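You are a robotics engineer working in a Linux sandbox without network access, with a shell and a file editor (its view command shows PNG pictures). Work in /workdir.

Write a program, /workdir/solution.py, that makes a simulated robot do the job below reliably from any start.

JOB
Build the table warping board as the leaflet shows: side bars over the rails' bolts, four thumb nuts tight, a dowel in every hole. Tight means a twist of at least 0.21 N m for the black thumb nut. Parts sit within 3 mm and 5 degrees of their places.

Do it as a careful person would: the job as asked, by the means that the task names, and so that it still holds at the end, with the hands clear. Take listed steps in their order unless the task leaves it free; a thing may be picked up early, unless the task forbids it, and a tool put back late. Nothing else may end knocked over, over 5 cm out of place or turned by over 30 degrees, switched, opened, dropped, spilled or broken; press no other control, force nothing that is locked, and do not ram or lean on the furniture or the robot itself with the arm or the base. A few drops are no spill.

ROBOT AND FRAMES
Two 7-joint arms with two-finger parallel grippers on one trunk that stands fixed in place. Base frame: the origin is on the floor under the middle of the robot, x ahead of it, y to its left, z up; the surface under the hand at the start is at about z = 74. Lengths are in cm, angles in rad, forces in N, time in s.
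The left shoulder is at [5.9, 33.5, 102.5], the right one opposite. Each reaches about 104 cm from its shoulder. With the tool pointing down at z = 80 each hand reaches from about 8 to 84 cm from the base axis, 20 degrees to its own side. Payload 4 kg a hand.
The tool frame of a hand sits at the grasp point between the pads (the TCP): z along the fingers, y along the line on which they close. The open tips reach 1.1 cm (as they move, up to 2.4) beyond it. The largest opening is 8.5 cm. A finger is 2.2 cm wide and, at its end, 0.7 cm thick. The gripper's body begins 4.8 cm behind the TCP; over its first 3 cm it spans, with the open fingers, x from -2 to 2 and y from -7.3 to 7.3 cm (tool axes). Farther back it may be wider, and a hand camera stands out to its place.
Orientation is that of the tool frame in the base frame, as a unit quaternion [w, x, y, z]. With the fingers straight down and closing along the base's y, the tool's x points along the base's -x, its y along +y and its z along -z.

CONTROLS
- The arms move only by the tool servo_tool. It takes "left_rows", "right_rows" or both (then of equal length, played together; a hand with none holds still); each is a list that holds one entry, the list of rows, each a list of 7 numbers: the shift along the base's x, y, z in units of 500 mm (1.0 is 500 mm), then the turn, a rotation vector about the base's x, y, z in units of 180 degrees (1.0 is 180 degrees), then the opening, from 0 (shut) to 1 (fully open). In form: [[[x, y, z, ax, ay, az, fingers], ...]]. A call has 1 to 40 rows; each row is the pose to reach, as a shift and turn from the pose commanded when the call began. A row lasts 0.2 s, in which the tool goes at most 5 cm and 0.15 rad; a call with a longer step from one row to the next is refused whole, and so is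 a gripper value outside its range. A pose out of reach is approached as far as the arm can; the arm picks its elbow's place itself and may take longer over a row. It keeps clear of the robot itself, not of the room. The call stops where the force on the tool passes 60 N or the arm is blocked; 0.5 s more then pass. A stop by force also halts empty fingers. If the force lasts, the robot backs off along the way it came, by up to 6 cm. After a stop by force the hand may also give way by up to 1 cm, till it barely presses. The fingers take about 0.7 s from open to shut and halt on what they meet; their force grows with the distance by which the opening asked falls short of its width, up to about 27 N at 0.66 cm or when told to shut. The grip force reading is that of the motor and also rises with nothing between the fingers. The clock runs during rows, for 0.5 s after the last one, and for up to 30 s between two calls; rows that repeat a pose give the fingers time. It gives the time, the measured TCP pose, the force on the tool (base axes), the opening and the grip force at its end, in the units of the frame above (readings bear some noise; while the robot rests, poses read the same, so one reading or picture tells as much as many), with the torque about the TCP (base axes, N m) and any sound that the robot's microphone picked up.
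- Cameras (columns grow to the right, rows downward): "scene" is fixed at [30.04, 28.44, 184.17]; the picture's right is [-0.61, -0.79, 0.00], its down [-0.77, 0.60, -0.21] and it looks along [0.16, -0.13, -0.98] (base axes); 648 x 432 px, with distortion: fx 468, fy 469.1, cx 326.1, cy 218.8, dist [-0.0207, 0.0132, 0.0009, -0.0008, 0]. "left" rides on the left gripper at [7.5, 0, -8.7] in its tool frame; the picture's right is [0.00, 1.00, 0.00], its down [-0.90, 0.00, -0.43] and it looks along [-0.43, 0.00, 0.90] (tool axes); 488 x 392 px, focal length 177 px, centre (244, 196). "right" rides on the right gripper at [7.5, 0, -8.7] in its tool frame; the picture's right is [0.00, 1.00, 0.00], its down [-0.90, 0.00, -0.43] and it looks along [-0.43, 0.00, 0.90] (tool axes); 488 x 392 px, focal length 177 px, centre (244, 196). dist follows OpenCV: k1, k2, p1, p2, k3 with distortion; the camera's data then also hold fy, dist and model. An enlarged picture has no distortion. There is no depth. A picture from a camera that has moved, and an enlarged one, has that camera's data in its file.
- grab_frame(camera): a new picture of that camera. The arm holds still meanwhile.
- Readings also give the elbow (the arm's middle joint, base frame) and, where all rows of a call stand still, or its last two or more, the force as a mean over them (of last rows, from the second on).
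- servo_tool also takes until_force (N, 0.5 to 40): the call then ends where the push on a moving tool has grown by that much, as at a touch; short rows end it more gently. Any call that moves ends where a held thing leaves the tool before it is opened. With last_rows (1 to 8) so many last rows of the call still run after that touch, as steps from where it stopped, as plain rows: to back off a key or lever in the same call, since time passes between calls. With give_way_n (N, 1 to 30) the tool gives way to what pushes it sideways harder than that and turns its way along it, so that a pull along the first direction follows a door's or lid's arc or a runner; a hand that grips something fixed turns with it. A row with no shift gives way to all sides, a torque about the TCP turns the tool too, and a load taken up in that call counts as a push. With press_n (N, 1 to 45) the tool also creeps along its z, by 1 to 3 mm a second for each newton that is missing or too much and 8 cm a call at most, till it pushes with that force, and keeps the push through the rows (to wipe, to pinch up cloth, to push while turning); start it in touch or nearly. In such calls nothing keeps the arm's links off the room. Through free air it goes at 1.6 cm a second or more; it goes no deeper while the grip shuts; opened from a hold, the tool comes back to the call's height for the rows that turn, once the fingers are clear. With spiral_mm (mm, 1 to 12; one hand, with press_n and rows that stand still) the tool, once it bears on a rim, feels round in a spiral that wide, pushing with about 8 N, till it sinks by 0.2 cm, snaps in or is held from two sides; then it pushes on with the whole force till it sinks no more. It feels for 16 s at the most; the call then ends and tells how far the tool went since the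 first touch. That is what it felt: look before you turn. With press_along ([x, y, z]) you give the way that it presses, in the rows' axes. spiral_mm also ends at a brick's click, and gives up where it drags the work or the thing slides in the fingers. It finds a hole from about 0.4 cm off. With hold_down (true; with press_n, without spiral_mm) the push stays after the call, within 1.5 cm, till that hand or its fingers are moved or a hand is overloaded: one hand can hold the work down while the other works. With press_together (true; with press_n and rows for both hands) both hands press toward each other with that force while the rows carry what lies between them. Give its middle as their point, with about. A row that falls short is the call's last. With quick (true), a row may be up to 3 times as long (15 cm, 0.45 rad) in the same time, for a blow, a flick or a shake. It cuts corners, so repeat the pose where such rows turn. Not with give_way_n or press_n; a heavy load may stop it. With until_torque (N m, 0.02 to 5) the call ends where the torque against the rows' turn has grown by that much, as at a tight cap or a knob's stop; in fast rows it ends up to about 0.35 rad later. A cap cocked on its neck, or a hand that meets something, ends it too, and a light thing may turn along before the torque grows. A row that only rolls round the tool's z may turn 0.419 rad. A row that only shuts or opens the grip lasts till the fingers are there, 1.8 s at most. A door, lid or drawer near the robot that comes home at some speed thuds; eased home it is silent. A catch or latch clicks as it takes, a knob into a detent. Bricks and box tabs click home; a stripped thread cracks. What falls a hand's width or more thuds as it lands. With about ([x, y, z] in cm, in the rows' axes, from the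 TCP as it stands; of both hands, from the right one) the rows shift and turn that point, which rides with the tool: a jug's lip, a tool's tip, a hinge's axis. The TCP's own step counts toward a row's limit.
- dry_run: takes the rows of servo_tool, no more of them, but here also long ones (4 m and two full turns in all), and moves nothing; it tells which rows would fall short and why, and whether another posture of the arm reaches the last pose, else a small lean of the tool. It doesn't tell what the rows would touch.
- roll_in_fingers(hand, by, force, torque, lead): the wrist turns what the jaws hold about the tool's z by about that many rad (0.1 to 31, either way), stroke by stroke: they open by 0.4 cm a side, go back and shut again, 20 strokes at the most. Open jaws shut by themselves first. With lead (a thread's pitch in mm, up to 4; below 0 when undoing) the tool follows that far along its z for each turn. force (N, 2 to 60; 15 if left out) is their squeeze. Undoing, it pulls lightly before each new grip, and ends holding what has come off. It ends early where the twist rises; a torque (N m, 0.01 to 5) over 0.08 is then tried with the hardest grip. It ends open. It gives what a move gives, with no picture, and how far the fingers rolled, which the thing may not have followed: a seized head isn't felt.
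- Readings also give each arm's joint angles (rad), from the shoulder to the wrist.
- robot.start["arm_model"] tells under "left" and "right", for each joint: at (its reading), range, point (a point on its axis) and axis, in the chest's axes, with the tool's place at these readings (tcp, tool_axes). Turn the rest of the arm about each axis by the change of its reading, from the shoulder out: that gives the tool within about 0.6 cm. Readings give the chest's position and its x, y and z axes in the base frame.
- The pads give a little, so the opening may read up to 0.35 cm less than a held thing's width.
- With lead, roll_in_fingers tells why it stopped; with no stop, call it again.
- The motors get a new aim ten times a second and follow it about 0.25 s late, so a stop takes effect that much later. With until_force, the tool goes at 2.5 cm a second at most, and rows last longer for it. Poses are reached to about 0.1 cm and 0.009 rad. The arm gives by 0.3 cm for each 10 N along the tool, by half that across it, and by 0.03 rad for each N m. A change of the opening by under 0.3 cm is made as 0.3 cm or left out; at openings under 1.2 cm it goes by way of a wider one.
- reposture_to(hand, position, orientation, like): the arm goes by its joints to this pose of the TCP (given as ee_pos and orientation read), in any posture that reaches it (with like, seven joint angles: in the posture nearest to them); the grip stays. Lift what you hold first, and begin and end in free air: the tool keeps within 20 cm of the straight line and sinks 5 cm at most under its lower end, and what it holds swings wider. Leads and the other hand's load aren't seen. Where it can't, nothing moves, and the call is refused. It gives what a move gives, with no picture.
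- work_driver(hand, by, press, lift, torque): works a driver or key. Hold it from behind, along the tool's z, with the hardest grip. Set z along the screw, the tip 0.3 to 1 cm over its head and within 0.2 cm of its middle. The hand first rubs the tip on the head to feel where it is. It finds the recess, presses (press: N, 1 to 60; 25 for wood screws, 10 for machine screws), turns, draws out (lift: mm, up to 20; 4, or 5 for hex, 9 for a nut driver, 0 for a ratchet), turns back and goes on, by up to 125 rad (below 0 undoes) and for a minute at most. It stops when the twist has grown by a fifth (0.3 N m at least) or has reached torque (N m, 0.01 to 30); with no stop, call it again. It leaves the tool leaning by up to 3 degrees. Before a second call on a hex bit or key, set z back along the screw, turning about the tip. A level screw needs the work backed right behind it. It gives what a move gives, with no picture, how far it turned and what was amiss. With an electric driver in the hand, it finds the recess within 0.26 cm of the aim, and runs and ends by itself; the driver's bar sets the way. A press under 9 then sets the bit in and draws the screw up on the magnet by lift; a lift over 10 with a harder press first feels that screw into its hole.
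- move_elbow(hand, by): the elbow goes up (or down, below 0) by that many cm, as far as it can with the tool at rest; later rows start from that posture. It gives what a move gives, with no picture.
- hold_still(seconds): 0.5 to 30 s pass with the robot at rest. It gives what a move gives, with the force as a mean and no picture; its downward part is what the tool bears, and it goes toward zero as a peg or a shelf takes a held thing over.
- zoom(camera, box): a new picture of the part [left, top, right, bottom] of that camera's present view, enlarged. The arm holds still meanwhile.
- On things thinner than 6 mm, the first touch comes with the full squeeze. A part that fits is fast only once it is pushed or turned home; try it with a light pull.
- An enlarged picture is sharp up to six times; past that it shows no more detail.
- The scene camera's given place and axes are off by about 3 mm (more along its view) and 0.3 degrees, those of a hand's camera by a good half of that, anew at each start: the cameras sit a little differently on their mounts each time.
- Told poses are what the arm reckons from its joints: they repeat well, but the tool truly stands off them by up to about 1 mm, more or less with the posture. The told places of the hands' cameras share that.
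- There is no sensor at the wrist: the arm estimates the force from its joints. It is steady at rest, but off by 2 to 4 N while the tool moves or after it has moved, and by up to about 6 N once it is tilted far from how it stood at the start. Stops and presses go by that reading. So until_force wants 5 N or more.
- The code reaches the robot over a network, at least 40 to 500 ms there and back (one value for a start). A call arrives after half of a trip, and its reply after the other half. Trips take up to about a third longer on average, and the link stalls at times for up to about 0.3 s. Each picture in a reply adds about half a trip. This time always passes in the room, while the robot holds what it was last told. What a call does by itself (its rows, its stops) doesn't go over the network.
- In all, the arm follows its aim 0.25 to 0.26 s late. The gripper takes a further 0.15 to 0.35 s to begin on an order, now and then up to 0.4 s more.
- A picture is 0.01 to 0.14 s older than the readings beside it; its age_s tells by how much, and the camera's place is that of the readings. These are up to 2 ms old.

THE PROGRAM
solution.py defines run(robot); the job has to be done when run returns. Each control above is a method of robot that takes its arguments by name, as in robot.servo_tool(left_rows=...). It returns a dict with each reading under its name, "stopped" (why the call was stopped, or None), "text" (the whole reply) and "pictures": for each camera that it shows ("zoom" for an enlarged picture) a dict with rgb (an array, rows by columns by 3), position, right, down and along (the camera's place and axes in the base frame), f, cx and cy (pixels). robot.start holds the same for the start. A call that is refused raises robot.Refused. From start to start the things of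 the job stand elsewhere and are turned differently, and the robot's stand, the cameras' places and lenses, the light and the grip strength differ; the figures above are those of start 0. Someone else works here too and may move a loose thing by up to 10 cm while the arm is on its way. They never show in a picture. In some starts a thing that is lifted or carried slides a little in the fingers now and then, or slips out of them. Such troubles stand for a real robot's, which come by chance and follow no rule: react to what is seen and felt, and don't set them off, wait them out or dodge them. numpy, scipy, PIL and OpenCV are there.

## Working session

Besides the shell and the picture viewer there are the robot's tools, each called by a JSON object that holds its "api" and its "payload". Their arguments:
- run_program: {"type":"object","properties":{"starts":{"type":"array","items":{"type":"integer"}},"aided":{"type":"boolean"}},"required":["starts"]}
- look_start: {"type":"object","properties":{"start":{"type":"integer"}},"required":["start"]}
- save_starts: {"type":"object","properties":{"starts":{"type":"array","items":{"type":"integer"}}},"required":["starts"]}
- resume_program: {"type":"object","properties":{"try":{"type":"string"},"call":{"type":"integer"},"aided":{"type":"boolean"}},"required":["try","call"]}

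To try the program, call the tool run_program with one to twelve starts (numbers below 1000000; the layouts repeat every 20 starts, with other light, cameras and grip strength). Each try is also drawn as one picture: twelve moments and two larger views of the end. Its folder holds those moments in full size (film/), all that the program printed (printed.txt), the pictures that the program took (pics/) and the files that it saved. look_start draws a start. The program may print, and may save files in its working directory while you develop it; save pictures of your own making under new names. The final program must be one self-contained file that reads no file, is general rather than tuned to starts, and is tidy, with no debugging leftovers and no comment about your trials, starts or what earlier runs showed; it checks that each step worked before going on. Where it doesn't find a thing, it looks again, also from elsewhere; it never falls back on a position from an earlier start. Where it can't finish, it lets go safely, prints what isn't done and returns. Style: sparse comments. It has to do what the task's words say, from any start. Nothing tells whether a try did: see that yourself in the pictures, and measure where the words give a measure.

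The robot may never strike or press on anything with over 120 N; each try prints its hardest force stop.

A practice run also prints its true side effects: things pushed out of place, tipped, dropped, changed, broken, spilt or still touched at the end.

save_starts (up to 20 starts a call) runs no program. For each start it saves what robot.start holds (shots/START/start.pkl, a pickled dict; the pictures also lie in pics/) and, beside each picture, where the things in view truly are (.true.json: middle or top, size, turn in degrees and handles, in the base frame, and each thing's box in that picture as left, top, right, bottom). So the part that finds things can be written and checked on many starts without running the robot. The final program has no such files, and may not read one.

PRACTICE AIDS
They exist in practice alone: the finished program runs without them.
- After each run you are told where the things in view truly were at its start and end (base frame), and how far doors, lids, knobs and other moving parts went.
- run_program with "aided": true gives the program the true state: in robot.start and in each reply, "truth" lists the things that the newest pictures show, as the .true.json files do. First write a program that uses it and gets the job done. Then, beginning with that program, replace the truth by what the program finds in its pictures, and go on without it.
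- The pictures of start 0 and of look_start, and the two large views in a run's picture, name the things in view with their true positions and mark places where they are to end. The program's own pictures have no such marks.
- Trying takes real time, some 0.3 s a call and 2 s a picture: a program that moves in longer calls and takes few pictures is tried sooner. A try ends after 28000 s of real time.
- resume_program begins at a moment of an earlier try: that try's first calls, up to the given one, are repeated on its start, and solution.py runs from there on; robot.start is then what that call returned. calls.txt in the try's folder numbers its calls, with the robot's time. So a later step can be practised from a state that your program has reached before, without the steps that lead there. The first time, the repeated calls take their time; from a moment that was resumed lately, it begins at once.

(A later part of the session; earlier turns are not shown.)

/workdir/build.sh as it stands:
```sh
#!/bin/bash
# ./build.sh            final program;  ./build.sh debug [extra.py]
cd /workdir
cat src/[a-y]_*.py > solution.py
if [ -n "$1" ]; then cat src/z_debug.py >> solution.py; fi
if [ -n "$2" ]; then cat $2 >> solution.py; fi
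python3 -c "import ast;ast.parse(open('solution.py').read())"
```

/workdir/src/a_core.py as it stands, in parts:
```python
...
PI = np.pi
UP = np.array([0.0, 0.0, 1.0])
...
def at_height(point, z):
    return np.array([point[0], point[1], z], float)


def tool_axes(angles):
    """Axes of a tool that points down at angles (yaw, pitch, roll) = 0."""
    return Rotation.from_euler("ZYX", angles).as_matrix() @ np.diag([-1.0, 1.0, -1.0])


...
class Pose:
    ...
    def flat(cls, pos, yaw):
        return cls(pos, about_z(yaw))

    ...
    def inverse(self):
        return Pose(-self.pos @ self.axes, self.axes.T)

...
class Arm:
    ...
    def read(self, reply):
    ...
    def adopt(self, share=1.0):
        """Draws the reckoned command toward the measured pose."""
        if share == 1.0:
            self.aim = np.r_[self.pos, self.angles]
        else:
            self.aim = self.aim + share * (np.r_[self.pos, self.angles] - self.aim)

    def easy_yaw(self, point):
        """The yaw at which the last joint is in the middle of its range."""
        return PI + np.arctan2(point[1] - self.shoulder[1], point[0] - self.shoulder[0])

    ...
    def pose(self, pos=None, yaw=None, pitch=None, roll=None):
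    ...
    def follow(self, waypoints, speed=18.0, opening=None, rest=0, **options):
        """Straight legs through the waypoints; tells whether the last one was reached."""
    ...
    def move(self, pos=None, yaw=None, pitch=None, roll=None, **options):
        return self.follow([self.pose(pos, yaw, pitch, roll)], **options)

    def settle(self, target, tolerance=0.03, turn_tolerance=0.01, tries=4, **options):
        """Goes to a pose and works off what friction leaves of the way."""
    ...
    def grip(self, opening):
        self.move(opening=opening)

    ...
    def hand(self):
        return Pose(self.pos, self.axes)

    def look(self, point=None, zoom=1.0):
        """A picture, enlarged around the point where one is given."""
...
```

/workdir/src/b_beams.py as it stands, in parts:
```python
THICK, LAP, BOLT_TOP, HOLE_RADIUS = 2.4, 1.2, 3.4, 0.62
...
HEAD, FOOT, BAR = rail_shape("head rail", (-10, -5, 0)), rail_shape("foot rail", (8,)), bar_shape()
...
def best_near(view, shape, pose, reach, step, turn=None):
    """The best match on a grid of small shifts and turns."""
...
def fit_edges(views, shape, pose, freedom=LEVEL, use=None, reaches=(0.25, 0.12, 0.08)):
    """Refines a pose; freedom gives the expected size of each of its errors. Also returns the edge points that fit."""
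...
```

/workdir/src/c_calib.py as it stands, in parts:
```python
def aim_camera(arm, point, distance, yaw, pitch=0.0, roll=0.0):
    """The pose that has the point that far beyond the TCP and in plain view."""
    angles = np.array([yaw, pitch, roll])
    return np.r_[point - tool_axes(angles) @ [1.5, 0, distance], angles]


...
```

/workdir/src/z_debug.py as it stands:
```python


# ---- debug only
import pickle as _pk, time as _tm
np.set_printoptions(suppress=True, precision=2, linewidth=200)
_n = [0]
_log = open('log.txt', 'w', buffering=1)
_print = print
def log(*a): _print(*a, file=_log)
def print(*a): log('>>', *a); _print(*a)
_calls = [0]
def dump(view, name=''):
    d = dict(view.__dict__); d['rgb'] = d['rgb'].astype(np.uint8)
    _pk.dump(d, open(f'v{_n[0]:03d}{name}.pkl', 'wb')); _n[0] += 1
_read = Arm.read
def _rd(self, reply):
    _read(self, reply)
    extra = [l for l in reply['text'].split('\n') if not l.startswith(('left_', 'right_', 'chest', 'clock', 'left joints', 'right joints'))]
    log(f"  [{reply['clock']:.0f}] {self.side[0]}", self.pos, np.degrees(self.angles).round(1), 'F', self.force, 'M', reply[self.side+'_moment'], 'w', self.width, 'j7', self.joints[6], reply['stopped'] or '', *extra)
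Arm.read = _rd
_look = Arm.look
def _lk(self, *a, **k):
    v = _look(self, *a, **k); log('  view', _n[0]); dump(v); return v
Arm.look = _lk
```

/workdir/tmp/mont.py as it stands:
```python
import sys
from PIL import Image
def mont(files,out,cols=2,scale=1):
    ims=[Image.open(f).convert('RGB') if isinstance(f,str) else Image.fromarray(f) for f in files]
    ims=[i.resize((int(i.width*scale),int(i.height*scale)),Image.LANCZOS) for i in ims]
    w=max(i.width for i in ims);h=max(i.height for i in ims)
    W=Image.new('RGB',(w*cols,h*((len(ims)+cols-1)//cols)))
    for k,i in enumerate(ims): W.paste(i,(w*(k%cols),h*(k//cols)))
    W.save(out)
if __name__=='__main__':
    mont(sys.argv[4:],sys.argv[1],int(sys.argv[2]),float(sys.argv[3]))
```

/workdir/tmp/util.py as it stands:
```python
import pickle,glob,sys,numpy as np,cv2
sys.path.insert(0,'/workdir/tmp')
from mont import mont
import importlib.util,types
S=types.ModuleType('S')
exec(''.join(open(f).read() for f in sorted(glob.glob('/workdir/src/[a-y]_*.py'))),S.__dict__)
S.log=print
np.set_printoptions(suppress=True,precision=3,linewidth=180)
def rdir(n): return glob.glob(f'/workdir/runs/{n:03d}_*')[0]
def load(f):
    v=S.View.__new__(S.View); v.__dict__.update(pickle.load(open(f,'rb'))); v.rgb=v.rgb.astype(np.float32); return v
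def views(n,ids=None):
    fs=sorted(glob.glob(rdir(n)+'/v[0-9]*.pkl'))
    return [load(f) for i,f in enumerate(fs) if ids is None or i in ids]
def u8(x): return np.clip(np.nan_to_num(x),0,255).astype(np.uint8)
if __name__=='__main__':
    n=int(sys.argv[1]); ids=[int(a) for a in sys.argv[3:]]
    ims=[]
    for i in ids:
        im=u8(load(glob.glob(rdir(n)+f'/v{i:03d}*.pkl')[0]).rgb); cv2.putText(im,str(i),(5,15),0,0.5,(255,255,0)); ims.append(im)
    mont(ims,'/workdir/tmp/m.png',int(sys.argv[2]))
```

View /workdir/tmp/m.png

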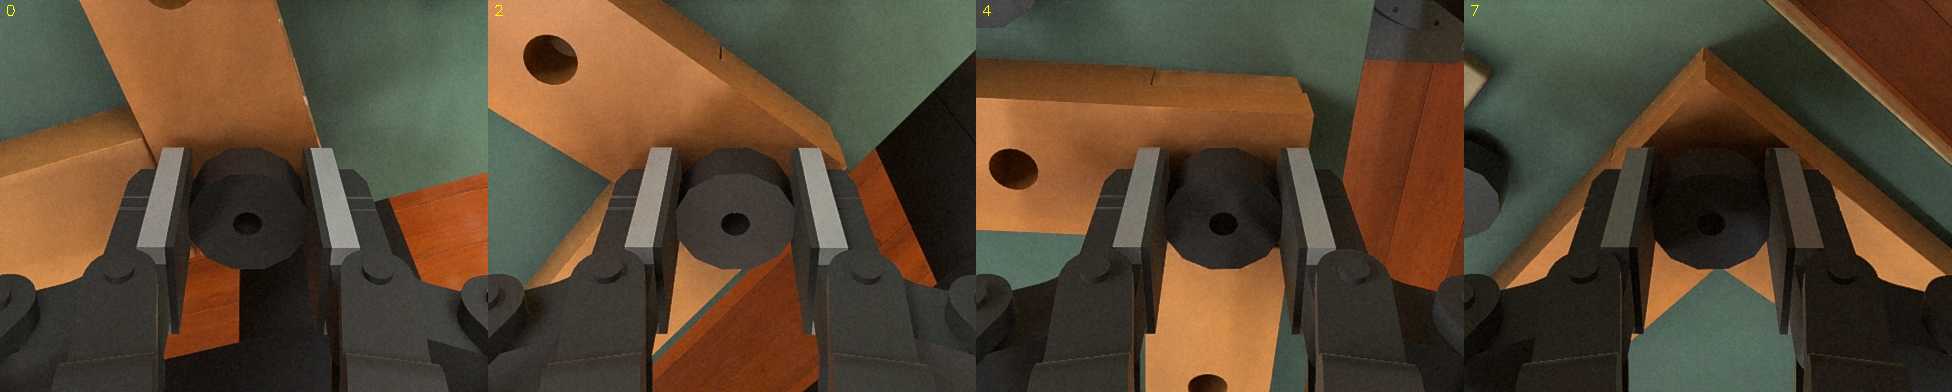

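```bash
cd /workdir && cat > tmp/t5.py <<'EOF'


def run(robot):
    L=Arm(robot,'left'); R=Arm(robot,'right')
    R.mount=np.array([0.15577, -0.07117, 0.06473, 0.00112, 0.00212, 0.0003])
    R.move(yaw=R.aim[3]+2.6,opening=4.2)
    R.settle(R.pose([31.9,-2.15,79.0]))
    for k in range(4):
        r=robot.roll_in_fingers(hand='right',by=10,force=15,torque=0.3,lead=1.0); R.read(r); R.adopt()
        print(R.pos,r['stopped'],r['text'].split('chest axes')[1][54:],r['clock'],list(r)[22:])
        R.look(R.hand([0,0,1.3]),5)
        if r['fingers rolled']<9.5: break
    R.move(yaw=R.aim[3]+1.5,opening=4.2); out=[]
    for k in range(4):
        R.move(yaw=R.aim[3]-0.05,rest=3); out.append(R.reply['right_moment'][2])
    print('free',out)
    R.grip(0); out=[]
    for k in range(16):
        R.move(yaw=R.aim[3]-0.04,rest=3); out.append((R.reply['right_moment'][2],R.width))
        if k%3==0: R.look(R.hand([0,0,1.3]),3)
    print(out)
EOF
./build.sh d tmp/t5.py
```

```text
(no output)
```

{"api": "resume_program", "payload": {"try": "014_start0", "call": 160, "aided": true}}

```text
start 0: the program ran to its end; ended at 482 s after 34 calls; force stops 0; side effects: wb knob3 is still touched; picture: runs/016_start0/film.png
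truly, at the start (base frame, cm): head rail middle [59.4, 15.5, 75.7], turned -90.0 degrees; foot rail middle [48.0, 40.4, 76.3], turned -3.0 degrees; side bar middle [48.4, 47.4, 75.8], turned -93.0 degrees; side bar middle [48.7, 54.4, 75.8], turned -93.0 degrees; birch dowel middle [49.5, -10.8, 80.3], turned -90.0 degrees; birch dowel middle [49.5, -15.3, 80.3], turned -90.0 degrees; birch dowel middle [49.5, -19.8, 80.3], turned -90.0 degrees; birch dowel middle [49.5, -24.3, 80.3], turned -90.0 degrees; birch dowel middle [54.0, -10.8, 80.3], turned -90.0 degrees; birch dowel middle [54.0, -15.3, 80.3], turned -90.0 degrees; birch dowel middle [54.0, -19.8, 80.3], turned -90.0 degrees; birch dowel middle [54.0, -24.3, 80.3], turned -90.0 degrees; birch dowel middle [58.5, -10.8, 80.3], turned -90.0 degrees; birch dowel middle [58.5, -15.3, 80.3], turned -90.0 degrees; birch dowel middle [58.5, -19.8, 80.3], turned -90.0 degrees; birch dowel middle [58.5, -24.3, 80.3], turned -90.0 degrees
truly, at the end (base frame, cm): head rail middle [55.9, 13.5, 75.7], turned -91.0 degrees; foot rail middle [32.0, 13.8, 75.7], turned -91.0 degrees; side bar middle [43.6, -2.4, 75.2], turned -91.0 degrees; side bar middle [44.4, 29.7, 75.2], turned -91.0 degrees; birch dowel middle [49.5, -10.8, 80.3], turned -90.0 degrees; birch dowel middle [49.5, -15.3, 80.3], turned -90.0 degrees; birch dowel middle [49.5, -19.8, 80.3], turned -90.0 degrees; birch dowel middle [49.5, -24.3, 80.3], turned -90.0 degrees; birch dowel middle [54.0, -10.8, 80.3], turned -90.0 degrees; birch dowel middle [54.0, -15.3, 80.3], turned -90.0 degrees; birch dowel middle [54.0, -19.8, 80.3], turned -90.0 degrees; birch dowel middle [54.0, -24.3, 80.3], turned -90.0 degrees; birch dowel middle [58.5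, -10.8, 80.3], turned -90.0 degrees; birch dowel middle [58.5, -15.3, 80.3], turned -90.0 degrees; birch dowel middle [58.5, -19.8, 80.3], turned -90.0 degrees; birch dowel middle [58.5, -24.3, 80.3], turned -90.0 degrees
[31.74 -2.18 79.1 ] the twist at the wrist rose to the torque asked for fingers rolled: 1.902
strokes: 3
stopped: the twist at the wrist rose to the torque asked for 440.6 ['chest axes', 'fingers rolled', 'strokes', 'truth', 'pictures']
free [-0.15, -0.05, -0.07, -0.04]
[(0.07, 2.76), (0.1, 2.81), (0.22, 2.81), (0.16, 2.81), (0.02, 2.81), (0.2, 2.81), (0.09, 2.76), (-0.08, 2.76), (0.12, 2.76), (-0.06, 2.71), (-0.15, 2.69), (-0.09, 2.64), (-0.04, 2.59), (0.23, 2.59), (0.22, 2.59), (0.33, 2.59)]
```

```bash
cd /workdir && python3 tmp/util.py 16 4 0 1 2 3 4 5 6; grep "^  \[" runs/016_start0/log.txt | cut -c1-120 | tail -23
```

```text
  [441] r [31.74 -2.18 79.1 ] [136.2  -0.   -0.1] F [ 1.7 -0.2 -0.5] M [0.06, 0.22, -0.04] w 4.2 j7 -1.333 the twist at 
  [444] r [31.72 -2.09 79.1 ] [222.5   0.    0.3] F [ 1.2  0.1 -1. ] M [0.02, 0.15, -0.06] w 4.2 j7 -0.265 
  [446] r [31.73 -2.1  79.11] [219.2  -0.    0.1] F [ 2.5  1.6 -0.6] M [-0.23, 0.38, -0.15] w 4.2 j7 -0.305 
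  [447] r [31.73 -2.11 79.11] [216.4  -0.    0.1] F [ 1.8  2.3 -1.3] M [-0.17, 0.25, -0.05] w 4.2 j7 -0.34 
  [449] r [31.73 -2.11 79.12] [213.8  -0.    0.1] F [ 0.8  1.9 -0.6] M [-0.18, 0.03, -0.07] w 4.2 j7 -0.372 
  [451] r [31.75 -2.13 79.11] [210.7  -0.1   0.1] F [0.6 2.6 0.4] M [-0.25, 0.16, -0.04] w 4.2 j7 -0.408 
  [452] r [31.73 -2.12 79.13] [210.7  -0.1   0.1] F [0.4 1.7 0.8] M [0.12, 0.32, -0.14] w 2.76 j7 -0.407 
  [454] r [31.73 -2.14 79.12] [209.    0.2   0.1] F [ 0.3  1.6 -0.3] M [0.12, 0.21, 0.07] w 2.76 j7 -0.431 
  [456] r [31.71 -2.13 79.12] [206.2   0.4  -0. ] F [ 1.   0.6 -0.3] M [0.2, 0.3, 0.1] w 2.81 j7 -0.463 
  [458] r [31.72 -2.13 79.12] [204.2   0.3  -0.2] F [ 0.9 -0.6  1.2] M [-0.04, 0.21, 0.22] w 2.81 j7 -0.487 
  [459] r [31.7  -2.12 79.11] [202.    0.   -0.1] F [0.9 1.1 0.4] M [-0.06, 0.11, 0.16] w 2.81 j7 -0.515 
  [462] r [31.71 -2.12 79.11] [199.5   0.   -0.2] F [ 0.5 -0.1  1. ] M [0.09, 0.14, 0.02] w 2.81 j7 -0.545 
  [463] r [31.71 -2.12 79.11] [197.2   0.1  -0.3] F [0.8 0.3 0.5] M [-0.09, 0.09, 0.2] w 2.81 j7 -0.569 
  [465] r [31.71 -2.13 79.11] [195.1   0.   -0.3] F [ 2.2 -0.9 -0.5] M [0.17, 0.27, 0.09] w 2.76 j7 -0.597 
  [467] r [31.74 -2.17 79.09] [192.4  -0.1  -0. ] F [ 1.3 -0.6 -0.9] M [0.17, 0.46, -0.08] w 2.76 j7 -0.632 
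  [468] r [31.77 -2.17 79.09] [190.2  -0.1  -0.1] F [ 1.5 -1.2 -0.8] M [0.2, 0.22, 0.12] w 2.76 j7 -0.656 
  [470] r [31.76 -2.18 79.09] [187.9  -0.1  -0.1] F [ 1.5 -0.8  0. ] M [0.22, 0.26, -0.06] w 2.71 j7 -0.686 
  [472] r [31.75 -2.18 79.09] [185.6   0.2   0.1] F [ 1.7 -0.7  0.7] M [0.33, 0.3, -0.15] w 2.69 j7 -0.721 
  [474] r [31.75 -2.19 79.08] [183.3   0.2   0. ] F [ 1.9 -1.4  1. ] M [0.27, 0.38, -0.09] w 2.64 j7 -0.749 
  [476] r [31.76 -2.2  79.09] [180.9   0.2   0. ] F [ 2.6 -2.   2.8] M [0.23, 0.39, -0.04] w 2.59 j7 -0.777 
  [478] r [31.73 -2.17 79.09] [179.2   0.1  -0. ] F [ 1.7 -0.5  2.6] M [0.2, 0.43, 0.23] w 2.59 j7 -0.798 
  [479] r [31.7  -2.18 79.09] [177.1   0.    0. ] F [2.6 0.3 0.1] M [0.1, 0.4, 0.22] w 2.59 j7 -0.824 
  [481] r [31.69 -2.19 79.09] [174.7  -0.2   0. ] F [ 0.6 -0.7  0.1] M [0.38, 0.33, 0.33] w 2.59 j7 -0.85 
```

View /workdir/tmp/m.png

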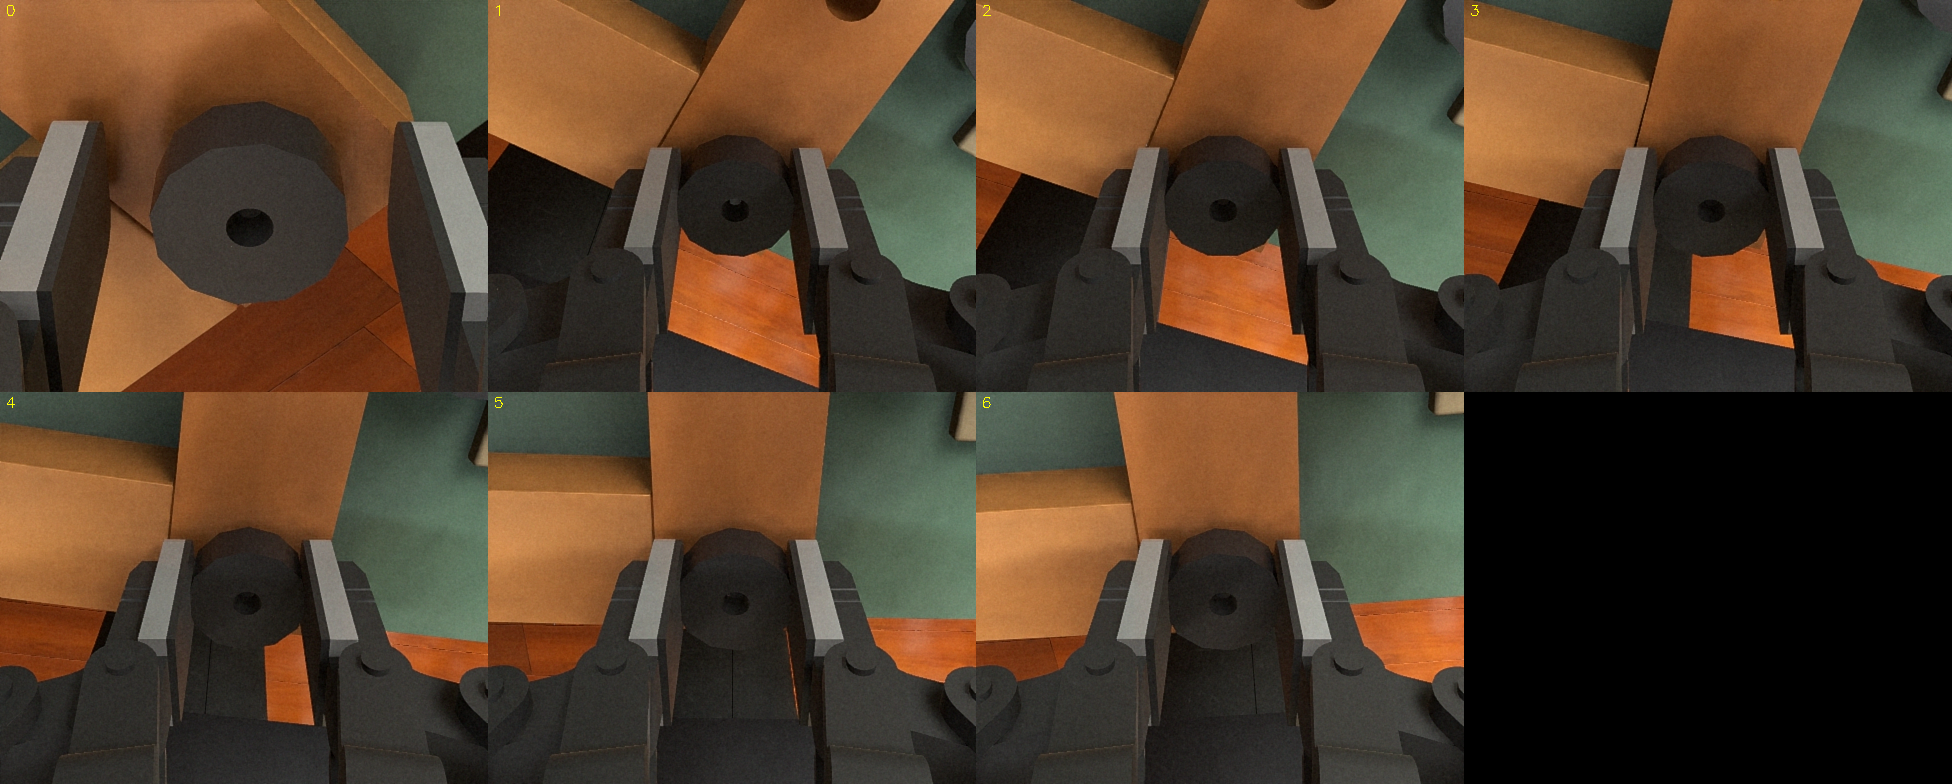

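```bash
cd /workdir
grep roll runs/016_start0/calls.txt; cat > tmp/t5.py <<'EOF'


def frame_now(arm):
    H=Pose.flat([56,13.8,74],-PI/2)
    P=[(HEAD,H),(FOOT,H*Pose.flat([0,-24,0],0)),(BAR,H*Pose.flat([16,-12,0],PI/2)),(BAR,H*Pose.flat([-16,-12,0],PI/2))]
    arm.move(at_height(arm.pos,92))
    arm.move([44,14,100],PI,-0.3,opening=8.5)
    v=arm.look([44,14,76],1.25); out=[]
    for s,p in P:
        use=(np.abs(s.points[:,2]-THICK)<0.1)&(s.groups!=-3)
        p,_=best_near(v,s,p,0.6,0.15)
        p,i=fit_edges([v],s,p,use=use); out.append(p)
    print('frame',out[0].pos,np.degrees(out[0].yaw).round(2),[((out[0].inverse()*p).pos[:2],round(np.degrees((out[0].inverse()*p).yaw),2)) for p in out[1:]])
def run(robot):
    L=Arm(robot,'left'); R=Arm(robot,'right')
    R.mount=np.array([0.15577, -0.07117, 0.06473, 0.00112, 0.00212, 0.0003])
    p0=R.pos.copy()
    frame_now(R)
    R.move(at_height(p0,85),PI+0.6,opening=4.2); R.settle(R.pose(p0))
    r=robot.roll_in_fingers(hand='right',by=3,force=15,torque=0.45,lead=1.0); R.read(r); R.adopt()
    print(R.pos,r['text'].split('chest axes')[1][54:],r['clock'])
    frame_now(R)
    R.move([32,4,90],1.5*PI,opening=6); R.move([32,4,76.8])
    L.move([56,20,90],1.5*PI,opening=6); L.move([56,20,76.8]); L.grip(0); R.grip(0)
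    out=[]
    for k in range(5):
        R.move(R.aim[:3]+[0,0.2,0],rest=2); out.append((R.pos[1],R.force[1]))
    print(np.array(out).T)
    R.grip(6); L.grip(6); L.move([56,20,92]); L.move([40,50,102],PI)
    frame_now(R)
EOF
./build.sh d tmp/t5.py
```

```text
152 289.4 s roll_in_fingers
156 351.4 s roll_in_fingers
158 383.6 s roll_in_fingers
160 416.7 s roll_in_fingers
165 440.6 s roll_in_fingers
```

{"api": "resume_program", "payload": {"try": "016_start0", "call": 165, "aided": true}}

```text
start 0: the program ran to its end; ended at 513 s after 33 calls; force stops 0; side effects: none; picture: runs/017_start0/film.png
truly, at the start (base frame, cm): head rail middle [59.4, 15.5, 75.7], turned -90.0 degrees; foot rail middle [48.0, 40.4, 76.3], turned -3.0 degrees; side bar middle [48.4, 47.4, 75.8], turned -93.0 degrees; side bar middle [48.7, 54.4, 75.8], turned -93.0 degrees; birch dowel middle [49.5, -10.8, 80.3], turned -90.0 degrees; birch dowel middle [49.5, -15.3, 80.3], turned -90.0 degrees; birch dowel middle [49.5, -19.8, 80.3], turned -90.0 degrees; birch dowel middle [49.5, -24.3, 80.3], turned -90.0 degrees; birch dowel middle [54.0, -10.8, 80.3], turned -90.0 degrees; birch dowel middle [54.0, -15.3, 80.3], turned -90.0 degrees; birch dowel middle [54.0, -19.8, 80.3], turned -90.0 degrees; birch dowel middle [54.0, -24.3, 80.3], turned -90.0 degrees; birch dowel middle [58.5, -10.8, 80.3], turned -90.0 degrees; birch dowel middle [58.5, -15.3, 80.3], turned -90.0 degrees; birch dowel middle [58.5, -19.8, 80.3], turned -90.0 degrees; birch dowel middle [58.5, -24.3, 80.3], turned -90.0 degrees
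truly, at the end (base frame, cm): head rail middle [55.9, 13.6, 75.7], turned -91.0 degrees; foot rail middle [32.0, 14.1, 75.7], turned -92.0 degrees; side bar middle [43.5, -2.1, 75.2], turned -91.0 degrees; side bar middle [44.3, 29.9, 75.2], turned -91.0 degrees; birch dowel middle [49.5, -10.8, 80.3], turned -90.0 degrees; birch dowel middle [49.5, -15.3, 80.3], turned -90.0 degrees; birch dowel middle [49.5, -24.3, 80.3], turned -90.0 degrees; birch dowel middle [54.0, -10.8, 80.3], turned -90.0 degrees; birch dowel middle [54.0, -19.8, 80.3], turned -90.0 degrees; birch dowel middle [54.0, -24.3, 80.3], turned -90.0 degrees; birch dowel middle [58.5, -19.8, 80.3], turned -90.0 degrees; birch dowel middle [58.5, -24.3, 80.3], turned -90.0 degrees; black thumb nut middle [37.9, -6.9, 74.8], turned 49.0 degrees; black thumb nut middle [61.8, -29.0, 74.7], turned -34.0 degrees; black thumb nut middle [45.5, -22.5, 75.3], turned 171.0 degrees; black thumb nut middle [31.5, -1.9, 77.1], turned 147.0 degrees
frame [55.9  13.86 74.02] -91.11 [(array([  0.38, -24.04]), np.float64(0.23)), (array([ 16.16, -12.04]), np.float64(91.03)), (array([-15.81, -12.08]), np.float64(91.1))]
[31.77 -2.03 79.02] fingers rolled: 1.431
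strokes: 2
stopped: the twist at the wrist rose to the torque asked for 472.1
frame [55.88 13.68 74.  ] -91.79 [(array([  0.35, -24.01]), np.float64(0.22)), (array([ 16.13, -12.04]), np.float64(90.98)), (array([-15.82, -12.07]), np.float64(90.78))]
[[  3.95   4.05   4.2    4.32   4.45]
 [ -5.6   -6.2   -9.1  -10.2  -10.4 ]]
frame [55.89 13.66 73.98] -91.32 [(array([  0.07, -23.87]), np.float64(-0.39)), (array([ 15.98, -12.05]), np.float64(90.42)), (array([-15.98, -11.92]), np.float64(90.04))]
```

```bash
cd /workdir
tail -1 runs/017_start0/calls.txt; cat > tmp/t6.py <<'EOF'


def run(robot):
    R=Arm(robot,'right')
    R.mount=np.array([0.15577, -0.07117, 0.06473, 0.00112, 0.00212, 0.0003])
    R.move([36,4,90],PI,opening=3)
    out=[]
    for y in (4.5,3.2,2,4.5,3.2,2,4.5):
        R.move([36,4,90],y); out.append(R.pos-[36,4,90])
    print(np.array(out).T)
    out=[]
    for k in range(3):
        r=robot.roll_in_fingers(hand='right',by=2,force=15,torque=0.3,lead=1.0); R.read(r); R.adopt(); out.append(np.r_[R.pos-[36,4,90],R.angles[0]])
    print(np.array(out).T)
    b=Pose.flat([43.5,-2.15,74],np.radians(-1))
    for d,k,pitch in (([49.5,-10.8,85.8],1,0),([49.5,-15.3,85.8],2,-0.5)):
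        d=np.array(d)
        R.move(at_height(R.pos,98)); yaw=R.easy_yaw(b.pos)
        R.follow([aim_camera(R,b([0,0,THICK]),18,yaw,pitch)],opening=2.8)
        v=R.look(b([0,0,THICK]),2); b,_=best_near(v,BAR,b,0.45,0.15); b,_=fit_edges([v],BAR,b)
        hole=b(BAR.holes[k]); print('hole',hole)
        R.follow([aim_camera(R,d,8,PI,pitch)]); R.look(d,2); R.look(d,6)
        ang=np.array([PI,pitch,0]); z=tool_axes(ang)[:,2]
        g=d-1.5*UP-z*0.9
        R.follow([np.r_[g+4*UP,ang]]); R.settle(np.r_[g,ang],speed=8); R.look(d,3)
        R.grip(0); f=[]
        for h in (0.3,0.8,1.5,3,13):
            R.move(g+h*UP,speed=8); f.append(R.force[2])
        print('pull',R.width,f)
        R.look(R.pos-6*UP,3)
        ang[0]=yaw; z=tool_axes(ang)[:,2]
        t=hole+(11-1.5)*UP-z*0.9
        R.follow([np.r_[t+12*UP,ang]]); R.follow([np.r_[t+3*UP,ang]]); R.look(hole+1.5*UP,5)
        R.settle(np.r_[t+0.5*UP,ang]); R.look(hole+1.5*UP,5)
        for F in (6,15,25):
            R.move(t-3*UP,speed=1.5,until_force=F); print(F,R.pos-t,R.force)
        R.look(hole+1.5*UP,5)
        R.grip(2.8); R.move(R.aim[:3]+5*UP); R.look(hole+7*UP,3)
EOF
./build.sh d tmp/t6.py
```

```text
198 512.5 s zoom
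```

{"api": "resume_program", "payload": {"try": "017_start0", "call": 198, "aided": true}}

```text
start 0: the program ran to its end; ended at 630 s after 80 calls; force stops 0; side effects: none; picture: runs/018_start0/film.png
truly, at the start (base frame, cm): head rail middle [59.4, 15.5, 75.7], turned -90.0 degrees; foot rail middle [48.0, 40.4, 76.3], turned -3.0 degrees; side bar middle [48.4, 47.4, 75.8], turned -93.0 degrees; side bar middle [48.7, 54.4, 75.8], turned -93.0 degrees; birch dowel middle [49.5, -10.8, 80.3], turned -90.0 degrees; birch dowel middle [49.5, -15.3, 80.3], turned -90.0 degrees; birch dowel middle [49.5, -19.8, 80.3], turned -90.0 degrees; birch dowel middle [49.5, -24.3, 80.3], turned -90.0 degrees; birch dowel middle [54.0, -10.8, 80.3], turned -90.0 degrees; birch dowel middle [54.0, -15.3, 80.3], turned -90.0 degrees; birch dowel middle [54.0, -19.8, 80.3], turned -90.0 degrees; birch dowel middle [54.0, -24.3, 80.3], turned -90.0 degrees; birch dowel middle [58.5, -10.8, 80.3], turned -90.0 degrees; birch dowel middle [58.5, -15.3, 80.3], turned -90.0 degrees; birch dowel middle [58.5, -19.8, 80.3], turned -90.0 degrees; birch dowel middle [58.5, -24.3, 80.3], turned -90.0 degrees
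truly, at the end (base frame, cm): head rail middle [55.9, 13.6, 75.7], turned -91.0 degrees; foot rail middle [32.0, 14.1, 75.7], turned -92.0 degrees; side bar middle [43.5, -2.1, 75.2], turned -91.0 degrees; side bar middle [44.3, 29.9, 75.2], turned -91.0 degrees; birch dowel middle [41.2, -2.1, 80.1], turned -50.0 degrees; birch dowel middle [45.6, -2.1, 80.1], turned -50.0 degrees; birch dowel middle [49.5, -19.9, 80.3], turned -90.0 degrees; birch dowel middle [49.5, -24.4, 80.3], turned -90.0 degrees; birch dowel middle [53.9, -10.9, 80.3], turned -90.0 degrees; birch dowel middle [54.0, -15.4, 80.3], turned -90.0 degrees; birch dowel middle [54.0, -19.9, 80.3], turned -90.0 degrees; birch dowel middle [54.0, -24.4, 80.3], turned -90.0 degrees; birch dowel middle [58.4, -10.9, 80.3], turned -90.0 degrees; birch dowel middle [58.5, -15.4, 80.3], turned -90.0 degrees; birch dowel middle [58.5, -19.9, 80.3], turned -90.0 degrees; birch dowel middle [58.5, -24.4, 80.3], turned -90.0 degrees
[[-0.03 -0.04 -0.01  0.03  0.   -0.01  0.04]
 [-0.01 -0.07  0.01  0.   -0.03  0.05  0.02]
 [ 0.04 -0.07 -0.02  0.05  0.02  0.02  0.02]]
[[0.03 0.03 0.03]
 [0.03 0.03 0.03]
 [0.01 0.01 0.01]
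 [4.5  4.5  4.5 ]]
hole [41.24 -2.01 76.41]
pull 1.2 [np.float64(-2.7), np.float64(-2.1), np.float64(-2.8), np.float64(-1.3), np.float64(-1.1)]
6 [ 0.05  0.02 -1.82] [2.2 1.3 2.2]
15 [ 0.12  0.08 -1.87] [ 2.   2.2 -0.1]
25 [ 0.14  0.14 -1.93] [ 0.8  0.6 18.6]
hole [45.62 -2.05 76.47]
pull 1.2 [np.float64(-1.0), np.float64(0.1), np.float64(-1.7), np.float64(-1.2), np.float64(-1.0)]
6 [ 0.02 -0.07 -1.92] [ 1.9 -0.2  1. ]
15 [ 0.03 -0.02 -1.92] [ 1.7 -0.5  0.3]
25 [ 0.07 -0.01 -1.96] [ 0.8 -1.5 19. ]
```

```bash
cd /workdir && python3 tmp/util.py 18 4 1 3 4 5 6 7 8 10 12 13 14 15 16 17; grep -n "stopped" runs/018_start0/log.txt | cut -c1-200
```

```text
13:  [541] r [36.03  4.03 90.01] [257.8   0.3  -0. ] F [ 1.7  0.2 -1.4] M [0.09, 0.27, -0.05] w 0.0 j7 0.459 the jaws are shut, and hold nothing fingers rolled: 0.0 strokes: 0 stopped: the jaws are sh
14:  [544] r [36.03  4.03 90.01] [257.8   0.3  -0. ] F [ 1.5  0.4 -1.4] M [0.07, 0.22, -0.04] w 0.0 j7 0.459 the jaws are shut, and hold nothing fingers rolled: 0.0 strokes: 0 stopped: the jaws are sh
15:  [546] r [36.03  4.03 90.01] [257.8   0.3  -0. ] F [ 1.4  0.2 -1.4] M [0.1, 0.22, -0.04] w 0.0 j7 0.459 the jaws are shut, and hold nothing fingers rolled: 0.0 strokes: 0 stopped: the jaws are shu
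49:  [579] r [41.29 -1.99 84.99] [219.6   0.2   0.2] F [2.2 1.3 2.2] M [-0.03, 0.24, -0.03] w 1.2 j7 0.052 stopped in row 10 (right hand): the force on the tool changed by as much as was asked; the co
51:  [580] r [41.36 -1.93 84.94] [219.6   0.3   0.1] F [ 2.   2.2 -0.1] M [-0.08, 0.25, -0.07] w 1.2 j7 0.052 stopped in row 4 (right hand): the force on the tool changed by as much as was asked; the 
88:  [622] r [45.98 -1.84 84.84] [219.8 -28.6  -0. ] F [ 1.9 -0.2  1. ] M [0.14, 0.25, -0.04] w 1.2 j7 0.002 stopped in row 11 (right hand): the force on the tool changed by as much as was asked; the 
90:  [624] r [45.99 -1.79 84.84] [219.8 -28.6  -0. ] F [ 1.7 -0.5  0.3] M [0.01, 0.34, -0.2] w 1.2 j7 0.002 stopped in row 4 (right hand): the force on the tool changed by as much as was asked; the co
```

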